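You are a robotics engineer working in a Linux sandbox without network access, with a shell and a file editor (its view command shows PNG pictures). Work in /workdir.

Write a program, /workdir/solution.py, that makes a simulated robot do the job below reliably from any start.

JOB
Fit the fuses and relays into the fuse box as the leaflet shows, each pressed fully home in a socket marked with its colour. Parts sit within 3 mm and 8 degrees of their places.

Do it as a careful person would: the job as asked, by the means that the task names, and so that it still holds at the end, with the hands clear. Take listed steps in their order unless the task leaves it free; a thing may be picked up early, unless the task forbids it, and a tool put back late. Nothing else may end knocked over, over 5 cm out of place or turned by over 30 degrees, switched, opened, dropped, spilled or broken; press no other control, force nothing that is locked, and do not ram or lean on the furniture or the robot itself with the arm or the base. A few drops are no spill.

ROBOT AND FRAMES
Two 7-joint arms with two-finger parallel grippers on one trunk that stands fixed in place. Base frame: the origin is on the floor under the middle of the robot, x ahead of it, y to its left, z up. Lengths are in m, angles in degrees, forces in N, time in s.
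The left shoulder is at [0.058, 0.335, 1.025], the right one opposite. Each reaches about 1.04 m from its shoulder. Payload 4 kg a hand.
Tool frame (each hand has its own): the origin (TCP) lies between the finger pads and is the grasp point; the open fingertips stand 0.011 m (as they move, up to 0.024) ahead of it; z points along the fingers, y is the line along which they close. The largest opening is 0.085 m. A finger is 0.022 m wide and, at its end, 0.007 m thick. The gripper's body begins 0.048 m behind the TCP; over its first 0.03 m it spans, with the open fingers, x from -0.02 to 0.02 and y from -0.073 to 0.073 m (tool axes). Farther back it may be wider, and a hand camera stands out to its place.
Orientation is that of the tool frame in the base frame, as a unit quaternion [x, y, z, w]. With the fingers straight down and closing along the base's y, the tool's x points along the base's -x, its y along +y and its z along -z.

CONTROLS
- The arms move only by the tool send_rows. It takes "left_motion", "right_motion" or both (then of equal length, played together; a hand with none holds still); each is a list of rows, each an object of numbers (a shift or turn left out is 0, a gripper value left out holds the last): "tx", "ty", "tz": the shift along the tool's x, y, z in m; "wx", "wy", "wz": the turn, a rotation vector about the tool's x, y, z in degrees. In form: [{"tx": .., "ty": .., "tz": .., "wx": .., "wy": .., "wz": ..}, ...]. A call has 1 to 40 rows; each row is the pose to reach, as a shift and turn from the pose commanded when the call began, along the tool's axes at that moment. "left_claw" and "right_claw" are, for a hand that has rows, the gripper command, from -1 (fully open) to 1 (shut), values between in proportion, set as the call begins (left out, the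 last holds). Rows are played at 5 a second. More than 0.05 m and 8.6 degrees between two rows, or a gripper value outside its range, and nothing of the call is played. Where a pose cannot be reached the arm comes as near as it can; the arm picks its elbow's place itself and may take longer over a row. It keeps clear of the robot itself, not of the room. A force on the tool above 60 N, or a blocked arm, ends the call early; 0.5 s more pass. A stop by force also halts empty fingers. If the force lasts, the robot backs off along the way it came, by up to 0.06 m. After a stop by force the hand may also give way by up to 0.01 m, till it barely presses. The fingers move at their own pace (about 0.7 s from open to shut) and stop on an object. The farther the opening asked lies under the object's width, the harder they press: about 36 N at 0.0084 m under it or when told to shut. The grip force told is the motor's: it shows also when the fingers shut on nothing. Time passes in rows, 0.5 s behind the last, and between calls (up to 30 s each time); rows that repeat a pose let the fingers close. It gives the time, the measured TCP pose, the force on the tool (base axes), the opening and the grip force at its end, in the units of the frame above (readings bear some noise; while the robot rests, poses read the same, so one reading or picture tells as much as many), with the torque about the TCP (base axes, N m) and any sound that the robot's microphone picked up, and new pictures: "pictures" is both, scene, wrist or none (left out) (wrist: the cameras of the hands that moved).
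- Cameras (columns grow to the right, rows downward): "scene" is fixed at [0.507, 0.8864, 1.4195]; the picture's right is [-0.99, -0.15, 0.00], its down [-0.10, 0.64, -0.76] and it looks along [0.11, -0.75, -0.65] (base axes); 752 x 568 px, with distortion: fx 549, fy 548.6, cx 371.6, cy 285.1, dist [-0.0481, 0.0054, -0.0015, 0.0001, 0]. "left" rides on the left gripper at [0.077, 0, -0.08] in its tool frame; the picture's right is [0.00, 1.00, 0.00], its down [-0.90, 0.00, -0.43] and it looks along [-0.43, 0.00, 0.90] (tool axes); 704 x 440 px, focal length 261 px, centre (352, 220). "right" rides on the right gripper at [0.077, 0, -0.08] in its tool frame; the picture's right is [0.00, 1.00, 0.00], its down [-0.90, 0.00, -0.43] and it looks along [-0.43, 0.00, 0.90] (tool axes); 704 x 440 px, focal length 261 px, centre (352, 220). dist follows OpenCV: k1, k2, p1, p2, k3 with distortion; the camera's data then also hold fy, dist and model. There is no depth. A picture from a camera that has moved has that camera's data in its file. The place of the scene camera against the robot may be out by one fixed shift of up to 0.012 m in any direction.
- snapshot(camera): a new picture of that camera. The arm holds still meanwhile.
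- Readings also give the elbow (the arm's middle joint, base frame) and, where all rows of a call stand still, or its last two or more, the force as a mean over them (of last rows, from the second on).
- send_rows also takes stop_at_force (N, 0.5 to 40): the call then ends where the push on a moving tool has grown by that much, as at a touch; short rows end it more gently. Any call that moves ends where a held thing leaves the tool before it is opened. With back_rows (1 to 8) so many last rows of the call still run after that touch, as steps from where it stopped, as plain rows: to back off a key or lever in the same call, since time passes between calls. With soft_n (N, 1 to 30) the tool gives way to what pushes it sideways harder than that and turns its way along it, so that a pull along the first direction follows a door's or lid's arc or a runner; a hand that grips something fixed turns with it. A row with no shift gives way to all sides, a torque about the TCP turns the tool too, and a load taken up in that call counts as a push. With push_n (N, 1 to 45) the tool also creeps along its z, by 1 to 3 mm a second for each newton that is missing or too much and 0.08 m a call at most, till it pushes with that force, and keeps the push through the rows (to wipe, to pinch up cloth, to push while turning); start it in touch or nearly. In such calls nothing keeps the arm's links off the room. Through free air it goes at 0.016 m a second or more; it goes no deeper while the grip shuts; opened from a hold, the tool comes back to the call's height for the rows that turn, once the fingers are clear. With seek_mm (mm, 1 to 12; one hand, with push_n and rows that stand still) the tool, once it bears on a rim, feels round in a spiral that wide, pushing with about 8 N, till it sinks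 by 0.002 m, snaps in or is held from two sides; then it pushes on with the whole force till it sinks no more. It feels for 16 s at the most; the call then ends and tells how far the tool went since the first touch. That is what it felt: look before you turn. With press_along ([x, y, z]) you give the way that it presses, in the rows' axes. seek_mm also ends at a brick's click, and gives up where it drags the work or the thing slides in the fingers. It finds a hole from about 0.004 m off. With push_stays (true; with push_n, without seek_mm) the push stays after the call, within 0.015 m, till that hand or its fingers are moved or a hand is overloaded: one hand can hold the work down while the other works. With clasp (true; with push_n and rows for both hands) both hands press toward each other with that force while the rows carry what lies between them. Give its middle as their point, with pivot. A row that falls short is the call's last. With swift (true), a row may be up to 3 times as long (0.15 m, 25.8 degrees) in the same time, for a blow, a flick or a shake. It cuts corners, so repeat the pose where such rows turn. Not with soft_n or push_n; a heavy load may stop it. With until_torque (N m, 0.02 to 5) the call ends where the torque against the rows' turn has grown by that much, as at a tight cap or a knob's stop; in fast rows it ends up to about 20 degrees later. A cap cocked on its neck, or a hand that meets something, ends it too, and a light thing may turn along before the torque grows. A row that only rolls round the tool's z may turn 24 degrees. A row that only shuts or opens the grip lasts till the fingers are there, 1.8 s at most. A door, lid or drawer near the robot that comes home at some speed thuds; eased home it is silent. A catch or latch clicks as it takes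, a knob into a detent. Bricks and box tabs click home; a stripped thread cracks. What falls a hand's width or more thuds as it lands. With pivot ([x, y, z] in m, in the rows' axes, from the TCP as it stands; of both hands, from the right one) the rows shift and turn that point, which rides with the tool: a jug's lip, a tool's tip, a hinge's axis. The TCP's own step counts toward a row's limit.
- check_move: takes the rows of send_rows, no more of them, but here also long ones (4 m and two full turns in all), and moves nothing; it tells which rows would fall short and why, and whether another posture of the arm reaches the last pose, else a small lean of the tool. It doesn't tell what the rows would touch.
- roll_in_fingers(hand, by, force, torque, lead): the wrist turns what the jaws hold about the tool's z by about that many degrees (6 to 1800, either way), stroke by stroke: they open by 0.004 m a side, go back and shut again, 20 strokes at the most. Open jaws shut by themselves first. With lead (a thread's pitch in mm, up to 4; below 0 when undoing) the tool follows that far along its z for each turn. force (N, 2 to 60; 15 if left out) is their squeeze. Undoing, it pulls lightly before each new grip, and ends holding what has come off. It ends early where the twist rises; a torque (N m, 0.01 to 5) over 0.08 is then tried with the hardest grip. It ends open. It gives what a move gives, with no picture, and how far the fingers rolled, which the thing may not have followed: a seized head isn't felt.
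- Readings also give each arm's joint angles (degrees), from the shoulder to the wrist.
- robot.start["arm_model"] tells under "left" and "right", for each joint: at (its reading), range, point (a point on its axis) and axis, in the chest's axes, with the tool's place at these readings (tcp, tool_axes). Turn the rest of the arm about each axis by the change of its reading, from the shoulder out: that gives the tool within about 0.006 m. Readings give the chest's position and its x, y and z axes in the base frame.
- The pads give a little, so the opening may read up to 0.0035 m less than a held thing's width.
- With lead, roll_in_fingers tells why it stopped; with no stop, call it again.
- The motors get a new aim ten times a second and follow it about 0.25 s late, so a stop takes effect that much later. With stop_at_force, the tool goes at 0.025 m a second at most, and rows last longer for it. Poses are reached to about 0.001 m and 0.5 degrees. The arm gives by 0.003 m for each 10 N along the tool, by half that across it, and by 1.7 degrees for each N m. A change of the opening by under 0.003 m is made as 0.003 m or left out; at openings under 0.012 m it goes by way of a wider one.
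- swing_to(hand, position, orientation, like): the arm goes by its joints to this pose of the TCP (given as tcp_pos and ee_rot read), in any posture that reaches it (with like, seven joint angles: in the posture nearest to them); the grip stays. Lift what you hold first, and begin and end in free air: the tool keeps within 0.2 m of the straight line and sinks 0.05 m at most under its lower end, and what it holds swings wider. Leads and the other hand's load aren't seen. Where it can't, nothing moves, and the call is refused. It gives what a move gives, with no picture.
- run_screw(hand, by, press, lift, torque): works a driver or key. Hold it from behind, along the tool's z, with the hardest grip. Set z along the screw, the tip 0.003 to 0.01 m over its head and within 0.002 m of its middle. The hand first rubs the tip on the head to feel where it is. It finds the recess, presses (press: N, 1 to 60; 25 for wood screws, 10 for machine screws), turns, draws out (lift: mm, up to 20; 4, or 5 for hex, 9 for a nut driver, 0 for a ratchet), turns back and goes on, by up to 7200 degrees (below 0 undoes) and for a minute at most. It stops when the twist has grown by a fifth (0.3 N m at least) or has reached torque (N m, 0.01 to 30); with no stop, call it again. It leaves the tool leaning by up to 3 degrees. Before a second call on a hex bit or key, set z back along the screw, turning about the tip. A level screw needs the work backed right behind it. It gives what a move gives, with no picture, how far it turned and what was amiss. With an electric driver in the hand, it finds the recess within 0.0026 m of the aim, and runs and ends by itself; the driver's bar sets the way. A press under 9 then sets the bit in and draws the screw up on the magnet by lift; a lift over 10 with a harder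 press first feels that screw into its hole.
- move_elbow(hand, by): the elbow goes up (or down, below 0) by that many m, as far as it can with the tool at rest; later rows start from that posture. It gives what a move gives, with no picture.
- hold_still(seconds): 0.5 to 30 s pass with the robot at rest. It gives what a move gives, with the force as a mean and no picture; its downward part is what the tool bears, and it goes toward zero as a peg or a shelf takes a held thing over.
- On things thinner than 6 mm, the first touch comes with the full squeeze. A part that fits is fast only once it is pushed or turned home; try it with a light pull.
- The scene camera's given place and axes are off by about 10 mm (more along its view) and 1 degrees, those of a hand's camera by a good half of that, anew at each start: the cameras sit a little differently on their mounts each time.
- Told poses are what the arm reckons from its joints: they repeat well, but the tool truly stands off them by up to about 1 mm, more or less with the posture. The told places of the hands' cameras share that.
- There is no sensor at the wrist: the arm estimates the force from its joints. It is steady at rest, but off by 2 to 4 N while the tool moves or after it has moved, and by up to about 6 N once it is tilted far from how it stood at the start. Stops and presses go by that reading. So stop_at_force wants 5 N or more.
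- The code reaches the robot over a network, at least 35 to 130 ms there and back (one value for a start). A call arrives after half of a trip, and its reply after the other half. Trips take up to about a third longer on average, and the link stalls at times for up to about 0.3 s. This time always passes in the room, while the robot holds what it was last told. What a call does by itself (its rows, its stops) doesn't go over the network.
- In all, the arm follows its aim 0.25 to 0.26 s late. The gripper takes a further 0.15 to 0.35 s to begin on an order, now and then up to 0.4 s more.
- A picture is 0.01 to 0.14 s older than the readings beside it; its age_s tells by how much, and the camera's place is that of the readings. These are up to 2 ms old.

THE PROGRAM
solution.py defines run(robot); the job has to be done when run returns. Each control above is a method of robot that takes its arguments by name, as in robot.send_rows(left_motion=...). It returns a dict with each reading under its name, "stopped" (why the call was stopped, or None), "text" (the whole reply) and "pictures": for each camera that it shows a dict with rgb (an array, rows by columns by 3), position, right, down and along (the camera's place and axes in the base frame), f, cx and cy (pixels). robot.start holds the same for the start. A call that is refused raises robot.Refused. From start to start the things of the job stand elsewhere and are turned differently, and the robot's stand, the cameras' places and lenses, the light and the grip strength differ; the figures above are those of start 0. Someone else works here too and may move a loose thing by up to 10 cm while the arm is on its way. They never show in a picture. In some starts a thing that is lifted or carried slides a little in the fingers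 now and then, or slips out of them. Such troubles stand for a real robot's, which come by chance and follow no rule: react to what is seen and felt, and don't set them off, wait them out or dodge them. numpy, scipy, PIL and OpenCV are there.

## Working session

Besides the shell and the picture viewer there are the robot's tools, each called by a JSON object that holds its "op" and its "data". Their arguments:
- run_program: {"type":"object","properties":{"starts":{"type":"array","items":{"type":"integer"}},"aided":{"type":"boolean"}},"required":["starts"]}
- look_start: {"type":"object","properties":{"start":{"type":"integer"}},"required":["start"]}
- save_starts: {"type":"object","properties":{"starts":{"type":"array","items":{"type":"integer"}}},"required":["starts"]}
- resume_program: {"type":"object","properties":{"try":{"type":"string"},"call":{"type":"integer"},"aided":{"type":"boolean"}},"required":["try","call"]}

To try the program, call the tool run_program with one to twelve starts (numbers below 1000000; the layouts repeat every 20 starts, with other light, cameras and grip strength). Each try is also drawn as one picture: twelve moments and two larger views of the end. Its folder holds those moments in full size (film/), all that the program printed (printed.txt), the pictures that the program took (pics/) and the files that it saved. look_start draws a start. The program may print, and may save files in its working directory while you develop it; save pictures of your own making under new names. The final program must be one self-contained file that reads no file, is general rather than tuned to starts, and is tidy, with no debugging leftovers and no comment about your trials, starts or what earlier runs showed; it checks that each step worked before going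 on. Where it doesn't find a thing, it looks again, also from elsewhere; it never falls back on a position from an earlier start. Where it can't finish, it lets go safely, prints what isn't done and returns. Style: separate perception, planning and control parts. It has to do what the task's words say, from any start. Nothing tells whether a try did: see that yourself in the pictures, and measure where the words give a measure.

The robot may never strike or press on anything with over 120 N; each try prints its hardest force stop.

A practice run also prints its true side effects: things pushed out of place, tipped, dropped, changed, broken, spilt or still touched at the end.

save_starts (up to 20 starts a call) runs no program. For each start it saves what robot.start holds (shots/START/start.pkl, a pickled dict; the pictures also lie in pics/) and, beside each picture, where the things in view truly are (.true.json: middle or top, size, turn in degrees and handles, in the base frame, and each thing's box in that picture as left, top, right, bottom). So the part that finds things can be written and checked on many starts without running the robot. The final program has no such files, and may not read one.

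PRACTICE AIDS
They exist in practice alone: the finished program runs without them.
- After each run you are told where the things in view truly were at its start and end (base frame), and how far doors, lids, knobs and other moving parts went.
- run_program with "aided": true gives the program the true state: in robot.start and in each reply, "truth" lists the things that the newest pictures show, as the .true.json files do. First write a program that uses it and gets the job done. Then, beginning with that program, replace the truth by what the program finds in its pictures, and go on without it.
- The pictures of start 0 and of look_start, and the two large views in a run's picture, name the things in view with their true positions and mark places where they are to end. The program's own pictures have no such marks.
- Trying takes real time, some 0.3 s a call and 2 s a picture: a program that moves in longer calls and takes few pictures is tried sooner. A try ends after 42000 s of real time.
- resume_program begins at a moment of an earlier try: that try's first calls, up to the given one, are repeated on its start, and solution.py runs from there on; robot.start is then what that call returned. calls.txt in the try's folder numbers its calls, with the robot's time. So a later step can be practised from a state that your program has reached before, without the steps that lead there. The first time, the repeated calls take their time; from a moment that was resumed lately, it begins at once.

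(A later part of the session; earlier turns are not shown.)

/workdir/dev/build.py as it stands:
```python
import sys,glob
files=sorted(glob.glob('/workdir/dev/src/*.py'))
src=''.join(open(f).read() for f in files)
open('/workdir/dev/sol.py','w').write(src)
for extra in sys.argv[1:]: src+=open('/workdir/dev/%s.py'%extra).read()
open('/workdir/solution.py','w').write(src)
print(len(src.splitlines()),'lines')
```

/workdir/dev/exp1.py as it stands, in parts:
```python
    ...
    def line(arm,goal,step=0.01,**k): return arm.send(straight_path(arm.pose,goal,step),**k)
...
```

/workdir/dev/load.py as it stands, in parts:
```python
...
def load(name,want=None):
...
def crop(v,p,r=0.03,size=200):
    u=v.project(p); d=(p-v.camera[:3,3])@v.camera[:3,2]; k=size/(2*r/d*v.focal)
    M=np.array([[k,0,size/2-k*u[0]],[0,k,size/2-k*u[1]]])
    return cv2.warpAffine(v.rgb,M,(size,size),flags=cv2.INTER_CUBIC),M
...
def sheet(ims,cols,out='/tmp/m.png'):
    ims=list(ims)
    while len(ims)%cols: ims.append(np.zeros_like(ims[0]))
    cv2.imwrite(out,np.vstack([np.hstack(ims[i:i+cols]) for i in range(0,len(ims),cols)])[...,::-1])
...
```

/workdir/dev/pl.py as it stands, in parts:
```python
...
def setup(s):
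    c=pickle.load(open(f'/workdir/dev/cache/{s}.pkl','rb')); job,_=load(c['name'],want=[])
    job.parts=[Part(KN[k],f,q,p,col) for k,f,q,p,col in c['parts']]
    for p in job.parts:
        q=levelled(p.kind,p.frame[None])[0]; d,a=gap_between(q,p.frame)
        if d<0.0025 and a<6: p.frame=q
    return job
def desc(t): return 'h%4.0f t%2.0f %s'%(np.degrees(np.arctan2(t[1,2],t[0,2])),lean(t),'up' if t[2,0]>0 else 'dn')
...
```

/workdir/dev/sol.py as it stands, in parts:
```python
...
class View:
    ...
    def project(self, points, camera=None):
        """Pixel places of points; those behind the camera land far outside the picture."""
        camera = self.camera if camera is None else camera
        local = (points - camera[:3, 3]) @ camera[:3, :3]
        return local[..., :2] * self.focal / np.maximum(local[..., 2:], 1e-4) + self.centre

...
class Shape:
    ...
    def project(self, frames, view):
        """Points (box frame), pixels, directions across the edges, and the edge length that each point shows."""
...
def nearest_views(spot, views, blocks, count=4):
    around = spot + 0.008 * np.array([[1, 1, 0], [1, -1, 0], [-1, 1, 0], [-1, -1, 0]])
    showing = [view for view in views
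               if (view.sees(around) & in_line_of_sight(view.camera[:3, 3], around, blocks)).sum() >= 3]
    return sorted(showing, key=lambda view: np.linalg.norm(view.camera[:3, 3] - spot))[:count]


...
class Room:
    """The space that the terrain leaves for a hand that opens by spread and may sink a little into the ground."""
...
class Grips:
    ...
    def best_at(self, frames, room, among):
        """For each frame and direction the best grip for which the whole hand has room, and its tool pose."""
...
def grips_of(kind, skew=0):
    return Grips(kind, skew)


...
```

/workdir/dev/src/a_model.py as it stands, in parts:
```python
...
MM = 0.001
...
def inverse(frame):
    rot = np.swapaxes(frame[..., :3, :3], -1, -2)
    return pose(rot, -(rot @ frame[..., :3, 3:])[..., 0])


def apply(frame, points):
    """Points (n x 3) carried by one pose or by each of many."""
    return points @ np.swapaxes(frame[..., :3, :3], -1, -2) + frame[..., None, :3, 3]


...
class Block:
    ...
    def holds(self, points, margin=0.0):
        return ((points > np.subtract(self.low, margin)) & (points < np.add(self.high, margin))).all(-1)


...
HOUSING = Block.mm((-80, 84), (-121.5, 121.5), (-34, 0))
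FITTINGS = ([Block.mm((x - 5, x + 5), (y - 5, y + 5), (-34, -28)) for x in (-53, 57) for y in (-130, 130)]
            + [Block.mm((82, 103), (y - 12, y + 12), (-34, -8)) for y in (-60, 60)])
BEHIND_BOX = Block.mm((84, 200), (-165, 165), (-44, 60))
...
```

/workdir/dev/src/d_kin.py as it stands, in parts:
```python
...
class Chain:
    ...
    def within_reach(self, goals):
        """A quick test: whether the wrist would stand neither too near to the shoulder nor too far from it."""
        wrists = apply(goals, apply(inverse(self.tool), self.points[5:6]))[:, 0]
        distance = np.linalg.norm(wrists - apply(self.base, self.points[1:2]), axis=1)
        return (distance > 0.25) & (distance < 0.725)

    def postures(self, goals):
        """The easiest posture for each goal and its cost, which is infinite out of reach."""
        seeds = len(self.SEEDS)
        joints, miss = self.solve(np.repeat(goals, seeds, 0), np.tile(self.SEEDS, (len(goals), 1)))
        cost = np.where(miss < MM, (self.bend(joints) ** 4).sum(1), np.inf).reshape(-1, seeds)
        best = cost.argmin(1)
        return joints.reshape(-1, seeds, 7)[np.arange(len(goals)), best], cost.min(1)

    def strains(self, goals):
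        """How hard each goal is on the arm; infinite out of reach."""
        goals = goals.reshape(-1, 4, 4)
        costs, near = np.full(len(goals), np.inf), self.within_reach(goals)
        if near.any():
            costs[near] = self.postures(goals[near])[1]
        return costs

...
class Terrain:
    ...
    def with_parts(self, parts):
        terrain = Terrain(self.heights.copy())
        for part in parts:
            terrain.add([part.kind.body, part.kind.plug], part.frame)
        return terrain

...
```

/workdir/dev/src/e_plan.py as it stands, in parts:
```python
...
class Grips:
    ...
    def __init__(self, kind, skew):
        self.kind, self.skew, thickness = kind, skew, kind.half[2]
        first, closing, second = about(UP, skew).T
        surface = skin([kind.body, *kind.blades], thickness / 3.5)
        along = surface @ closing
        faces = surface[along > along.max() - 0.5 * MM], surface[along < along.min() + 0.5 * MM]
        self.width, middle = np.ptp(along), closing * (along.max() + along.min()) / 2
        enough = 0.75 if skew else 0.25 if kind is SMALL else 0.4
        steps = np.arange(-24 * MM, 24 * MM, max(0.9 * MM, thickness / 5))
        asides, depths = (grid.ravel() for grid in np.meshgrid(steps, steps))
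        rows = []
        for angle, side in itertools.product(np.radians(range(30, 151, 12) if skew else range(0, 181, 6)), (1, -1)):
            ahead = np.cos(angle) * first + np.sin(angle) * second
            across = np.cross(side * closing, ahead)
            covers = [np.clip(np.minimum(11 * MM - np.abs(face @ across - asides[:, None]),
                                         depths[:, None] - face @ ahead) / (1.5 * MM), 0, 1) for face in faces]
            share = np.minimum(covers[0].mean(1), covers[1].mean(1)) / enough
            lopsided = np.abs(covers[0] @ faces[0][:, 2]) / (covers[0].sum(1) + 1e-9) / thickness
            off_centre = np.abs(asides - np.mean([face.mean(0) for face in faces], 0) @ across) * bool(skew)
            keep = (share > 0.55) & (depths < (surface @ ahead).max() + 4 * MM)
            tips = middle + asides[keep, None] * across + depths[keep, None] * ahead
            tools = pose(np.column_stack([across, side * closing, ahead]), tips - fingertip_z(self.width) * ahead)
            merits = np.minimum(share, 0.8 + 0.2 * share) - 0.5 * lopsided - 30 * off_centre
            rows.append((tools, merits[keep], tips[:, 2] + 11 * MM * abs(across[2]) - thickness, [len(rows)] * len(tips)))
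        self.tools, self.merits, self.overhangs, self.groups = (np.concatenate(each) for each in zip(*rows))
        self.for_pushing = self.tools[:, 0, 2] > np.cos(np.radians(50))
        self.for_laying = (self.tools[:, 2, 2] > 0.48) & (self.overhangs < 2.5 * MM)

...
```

```bash
cd /workdir && python3 dev/build.py debug && cat > /tmp/d.py <<'E'
import sys; sys.path.insert(0,'/workdir/dev')
from pl import *
for s in (2,7):
    job=setup(s)
    print('start',s,'base',job.arms[0].chain.base[:3,3]*1e3)
    for p in job.parts:
        if BEHIND_BOX.holds(p.place):
            T=job.bare.with_parts([q for q in job.parts if q is not p])
            print(p,p.place*1e3,'yaw',np.degrees(np.arctan2(p.frame[1,0],p.frame[0,0])).round(),p.frame[2,:3])
            for room in (Room(T,2*MM,8*MM,0.6*MM),Room(T,1*MM,4*MM,0.6*MM)):
              for skew in range(0,180,30):
                g=grips_of(p.kind,skew)
                gi,picks=g.best_at(p.frame@p.kind.symmetries,room,g.for_laying)
                print(skew,len(gi),[ (int(a.chain.within_reach(picks).sum()),int(np.isfinite(a.chain.strains(picks)).sum())) for a in job.arms] if len(gi) else '',[desc(t) for t in picks][:6])
E
python3 /tmp/d.py 2>&1 | cut -c1-200; python3 - <<'E'
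import pickle
L=pickle.load(open('/workdir/runs/011_start0/log.pkl','rb'))
for l in L:
    if l.get('call')=='snapshot':
        print(l['reply']); break
E
```

```text
1522 lines
start 2 base [-687.9  -21.5 -782.4]
blue large fuse [111.6 -71.9 -34.5] yaw -5.0 [0. 0. 1.]
0 14 [(0, 0), (2, 2)] ['h  -5 t18 up', 'h  -5 t18 dn', 'h  -5 t12 up', 'h  -5 t12 dn', 'h  -5 t 6 up', 'h  -5 t 6 dn']
30 0  []
60 0  []
90 0  []
120 0  []
150 0  []
0 15 [(0, 0), (2, 2)] ['h  -5 t18 up', 'h  -5 t18 dn', 'h  -5 t12 up', 'h  -5 t12 dn', 'h  -5 t 6 up', 'h  -5 t 6 dn']
30 0  []
60 0  []
90 0  []
120 0  []
150 0  []
green fuse [121.5  68.2 -36.5] yaw 102.0 [-0. -0.  1.]
0 0  []
30 0  []
60 2 [(0, 0), (0, 0)] ['h -61 t 0 dn', 'h -61 t 0 up']
90 5 [(0, 0), (0, 0)] ['h  12 t12 up', 'h  12 t12 dn', 'h -61 t 0 up', 'h -61 t 0 dn', 'h-168 t12 up']
120 2 [(0, 0), (0, 0)] ['h -61 t 0 up', 'h -61 t 0 dn']
150 0  []
0 0  []
30 0  []
60 2 [(0, 0), (0, 0)] ['h -61 t 0 dn', 'h -61 t 0 up']
90 5 [(0, 0), (0, 0)] ['h  12 t12 up', 'h  12 t12 dn', 'h -61 t 0 up', 'h -61 t 0 dn', 'h-168 t12 up']
120 3 [(0, 0), (0, 0)] ['h -18 t12 dn', 'h -61 t 0 up', 'h -61 t 0 dn']
150 0  []
start 7 base [-688.3   30.  -783.2]
blue fuse [126.   58.1 -36.5] yaw 119.0 [ 0. -0.  1.]
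0 10 [(0, 0), (0, 0)] ['h 119 t12 up', 'h 119 t12 dn', 'h 119 t 6 up', 'h 119 t 6 dn', 'h 107 t 0 up', 'h 107 t 0 dn']
30 0  []
60 0  []
90 4 [(0, 0), (0, 0)] ['h  29 t12 up', 'h  29 t12 dn', 'h 104 t 0 up', 'h 104 t 0 dn']
120 5 [(0, 0), (0, 0)] ['h  -1 t12 up', 'h  -1 t12 dn', 'h 104 t 0 dn', 'h 104 t 0 up', 'h 179 t12 up']
150 2 [(0, 0), (0, 0)] ['h 105 t 0 dn', 'h 105 t 0 up']
0 10 [(0, 0), (0, 0)] ['h 119 t12 up', 'h 119 t12 dn', 'h 119 t 6 up', 'h 119 t 6 dn', 'h 107 t 0 up', 'h 107 t 0 dn']
30 0  []
60 2 [(0, 0), (0, 0)] ['h 105 t 0 up', 'h 105 t 0 dn']
90 4 [(0, 0), (0, 0)] ['h  29 t12 up', 'h  29 t12 dn', 'h 104 t 0 up', 'h 104 t 0 dn']
120 6 [(0, 0), (0, 0)] ['h  -1 t12 up', 'h  -1 t12 dn', 'h 104 t 0 dn', 'h 104 t 0 up', 'h 179 t12 up', 'h 179 t24 up']
150 2 [(0, 0), (0, 0)] ['h 105 t 0 dn', 'h 105 t 0 up']
{'stopped': None, 'text': 'taken', 'taken': '', 'pictures': {'left': {'position': array([ 6.4300e-01, -8.0000e-04,  1.0788e+00]), 'right': array([-0.0017, -1.    , -0.0048]), 'down': array([-1.    ,  0.0016,  0.0098]), 'along': array([-0.0098,  0.0049, -1.    ]), 'f': 261.1, 'cx': 352.0, 'cy': 220.0, 'age_s': 0.045, 'rgb': None}}}
```

```bash
cd /workdir && cat > /tmp/d.py <<'E'
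import sys; sys.path.insert(0,'/workdir/dev')
from load import *
ims=[]
for name,p in (('009_start2',(121.5,68,-36)),('008_start7',(126,58,-36))):
    job,V=load(name); p=np.array(p)*MM
    for v in nearest_views(p,[v for v in V if v.tag=='survey'],[HOUSING],3):
        im,M=crop(v,p-[0.01,0,0],0.06,400)
        for b in FITTINGS[-2:]+[HOUSING]:
            u=v.project(b.corners)@M[:,:2].T+M[:,2]
            for i in range(8):
                for k in(1,2,4):
                    if i&k==0: cv2.line(im,tuple(np.int32(u[i]*16)),tuple(np.int32(u[i|k]*16)),(255,0,255),1,cv2.LINE_AA,4)
        ims.append(im)
sheet(ims,3)
E
python3 /tmp/d.py
```

```text
(no output)
```

View /tmp/m.png

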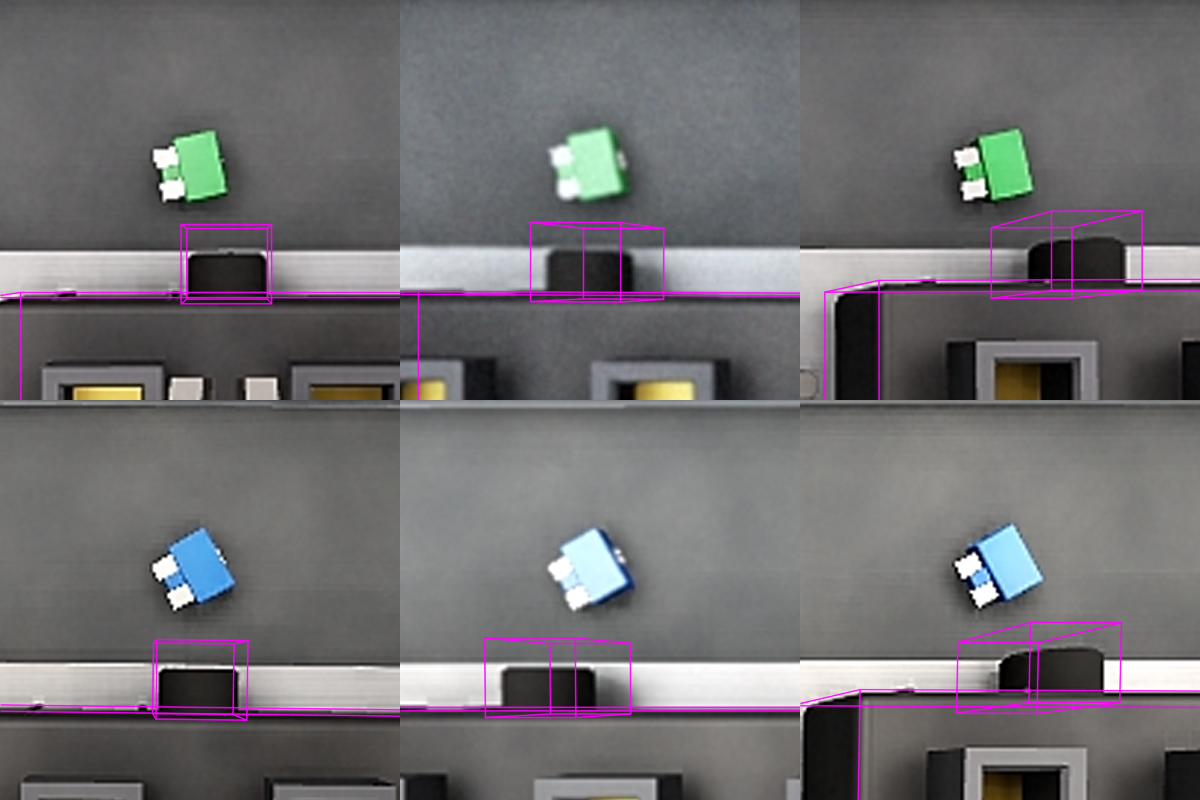

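```bash
cd /workdir && sed -i 's/Block.mm((82, 103), (y - 12, y + 12), (-34, -8))/Block.mm((82, 97), (y - 12, y + 12), (-34, -7))/' dev/src/a_model.py && sed -i 's/np.radians(range(30, 151, 12) if skew else range(0, 181, 6))/np.radians(range(30, 151, 10) if skew else range(0, 181, 6))/' dev/src/e_plan.py && python3 dev/build.py debug && python3 dev/pl.py 2 7 | cut -c1-150 | grep -E "start|move|DRAG|STUCK|LOOP"
```

```text
1522 lines
start 2 time 24
  DRAG R 3.27 w0.0+0 [111.6 -71.9 -34.5][h  60 t25 up>h  60 t25 up][124.1 -50.2 -34.5]
  DRAG L 3.80 w0.0+0 [121.5  68.2 -36.5][h -60 t25 up>h -60 t25 up][134.   46.5 -36.5]
  move R -0.46 w27.8+8 [-108.6 -186.2  -25.1][h-105 t18 dn>h  30 t18 dn][  85.  -220.   -25.1]
  move R -0.00 w27.8+8 [  60.8 -399.3  -25.1][h  91 t 0 dn>h -33 t 0 dn][  85.  -380.   -25.1]
  move R 0.39 w27.8+8 [  59.  -321.1  -25.1][h  -9 t 0 dn>h -63 t 0 up][  70.  -340.   -25.1]
  move R 0.25 w28.2+8 [  38.9 -161.6  -34.5][h -85 t 6 dn>h  -0 t 6 dn][  70.  -220.   -34.5]
  move R 0.08 w28.2+4 [124.1 -50.2 -34.5][h  -5 t18 up>h  -0 t18 up][  70.  -220.   -34.5]
  move L 0.94 w19.0+8 [-171.5   41.2  -41.5][h-176 t 0 dn>h -33 t 0 dn][-125.    40.   -36.5]
  move L 0.29 w24.9+8 [ 37.7 397.2 -36.5][h  44 t 0 up>h-160 t 0 dn][-125.   360.   -36.5]
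  move L 0.44 w24.1+8 [-44.  264.4 -36.5][h-145 t 0 dn>h -11 t 0 dn][-125.   280.   -36.5]
  move L 0.96 w19.0+8 [-46.4 349.1 -36.5][h   8 t 0 up>h  -3 t 0 dn][-125.   340.   -36.5]
  move L 0.62 w19.0+8 [-167.3   83.2  -41.5][h -13 t 0 up>h-153 t 0 dn][-125.   120.   -36.5]
  move L -0.38 w25.4+8 [134.   46.5 -36.5][h -33 t20 up>h-135 t20 up][-125.   160.   -36.5]
  move L 0.49 w22.7+8 [-29.8 174.7 -36.5][h  12 t 0 dn>h-155 t 0 dn][-125.   200.   -36.5]
  move L -0.10 w19.0+8 [  7.4 242.9 -36.5][h  46 t36 up>h-120 t36 up][-125.   260.   -36.5]
  move L 0.15 w19.0+8 [109.  346.8 -36.5][h  67 t12 dn>h-120 t12 dn][-125.   320.   -36.5]
  move L 0.79 w19.0+8 [ -2.9 281.4 -36.5][h   7 t 0 up>h -33 t 0 dn][-125.   180.   -36.5]
start 7 time 19
  move L -0.48 w25.4+8 [126.   58.1 -36.5][h -16 t20 up>h-135 t20 up][-125.   220.   -36.5]
  move R 0.33 w27.8+8 [  23.  -439.1  -26.7][h  95 t21 up>h  -0 t 6 up][  70.  -380.   -25.1]
  move R 0.23 w39.6+8 [-101.2 -243.   -34.5][h -26 t 0 up>h -85 t 0 dn][  70.  -280.   -34.5]
  move R 0.55 w28.2+8 [  87.8 -204.3  -34.5][h -57 t 6 up>h  -0 t 6 up][  70.  -220.   -34.5]
  move R 0.29 w42.5+8 [ -42.5 -224.1  -34.5][h  93 t 0 dn>h-100 t 0 up][  70.  -260.   -34.5]
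  move L 0.70 w19.0+8 [-112.5  375.1  -36.5][h 125 t 0 dn>h -33 t 0 dn][-125.   120.   -36.5]
  move L 0.52 w22.7+8 [-110.3  278.6  -36.5][h -89 t 0 up>h -35 t 0 dn][-125.   280.   -36.5]
  move L 0.37 w24.9+8 [  9.2 305.7 -36.5][h-141 t 0 dn>h -20 t 0 up][-125.   280.   -36.5]
  move L 0.39 w19.0+8 [-117.4  330.6  -36.5][h -85 t 0 up>h  -3 t 0 up][-125.   340.   -36.5]
  move L -0.17 w19.0+8 [ 70.6 322.1 -36.5][h -79 t 0 up>h-123 t 0 up][-125.   320.   -36.5]
  move L 0.96 w19.0+8 [-141.1  380.4  -36.5][h 124 t 0 dn>h  -3 t 0 up][-125.   320.   -36.5]
  move L 1.06 w19.0+8 [-121.   171.3  -36.5][h 124 t 0 dn>h -33 t 0 dn][-125.   200.   -36.5]
  move L 0.36 w22.7+8 [ 15.6 239.7 -36.5][h -83 t 0 up>h-155 t 0 dn][-125.   240.   -36.5]
```

```bash
cd /workdir && cat > /tmp/d.py <<'E'
import sys; sys.path.insert(0,'/workdir/dev')
from pl import *
job=setup(2)
for p in job.parts:
    if BEHIND_BOX.holds(p.place):
        T=job.bare.with_parts([q for q in job.parts if q is not p])
        print(p,p.place*1e3)
        for room in (Room(T,2*MM,8*MM,0.6*MM),Room(T,1*MM,4*MM,0.6*MM)):
          for skew in range(0,180,15):
            g=grips_of(p.kind,skew)
            gi,picks=g.best_at(p.frame@p.kind.symmetries,room,g.for_laying)
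            if len(gi):
              for a in job.arms:
                w=apply(picks, apply(inverse(a.chain.tool), a.chain.points[5:6]))[:, 0]; d=np.linalg.norm(w-apply(a.chain.base,a.chain.points[1:2]),axis=1)
                i=d.argmin(); print(skew,a.hand,desc(picks[i]),round(d[i],3),a.chain.postures(picks[d<d[i]+1e-3])[1])
a=job.arms[0].chain; print(np.linalg.norm(a.points[3]-a.points[1]),np.linalg.norm(a.points[5]-a.points[3]),np.degrees(a.low),np.degrees(a.high), apply(inverse(a.tool), a.points[5:6])*1e3)
E
python3 /tmp/d.py 2>&1 | cut -c1-200
```

```text
blue large fuse [111.6 -71.9 -34.5]
0 left h  -5 t12 dn 0.779 [inf inf]
0 right h  -5 t12 dn 0.737 [inf inf]
0 left h  -5 t12 dn 0.779 [inf inf]
0 right h  -5 t12 dn 0.737 [inf inf]
green fuse [121.5  68.2 -36.5]
60 left h  42 t10 up 0.768 [inf]
60 right h  42 t10 up 0.816 [inf]
75 left h  27 t10 dn 0.754 [inf inf]
75 right h  27 t10 dn 0.81 [inf inf]
90 left h  12 t10 up 0.741 [inf inf]
90 right h  12 t10 up 0.809 [inf inf]
105 left h  -3 t10 up 0.736 [inf inf]
105 right h  -3 t10 up 0.816 [inf inf]
120 left h -18 t10 up 0.735 [inf inf]
120 right h -18 t10 up 0.826 [inf inf]
135 left h -33 t10 dn 0.742 [inf inf]
135 right h -33 t10 dn 0.841 [inf inf]
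0 left h -62 t 0 up 0.8 [inf]
0 right h 102 t 6 up 0.85 [inf inf]
45 left h  57 t10 dn 0.78 [inf]
45 right h  57 t10 dn 0.822 [inf]
60 left h  42 t10 up 0.768 [inf]
60 right h  42 t10 up 0.816 [inf]
75 left h  27 t10 dn 0.754 [inf inf]
75 right h  27 t10 dn 0.81 [inf inf]
90 left h  12 t10 up 0.741 [inf inf]
90 right h  12 t10 up 0.809 [inf inf]
105 left h  -3 t10 up 0.736 [inf inf]
105 right h  -3 t10 up 0.816 [inf inf]
120 left h -18 t10 up 0.735 [inf inf]
120 right h -18 t10 up 0.826 [inf inf]
135 left h -33 t10 dn 0.742 [inf inf]
135 right h -33 t10 dn 0.841 [inf inf]
0.4208077233131541 0.314496820333688 [-168. -119. -168.   17. -168. -110. -168.] [168. 119. 168. 138. 168. 110. 168.] [[  -0.2    0.1 -309.5]]
```

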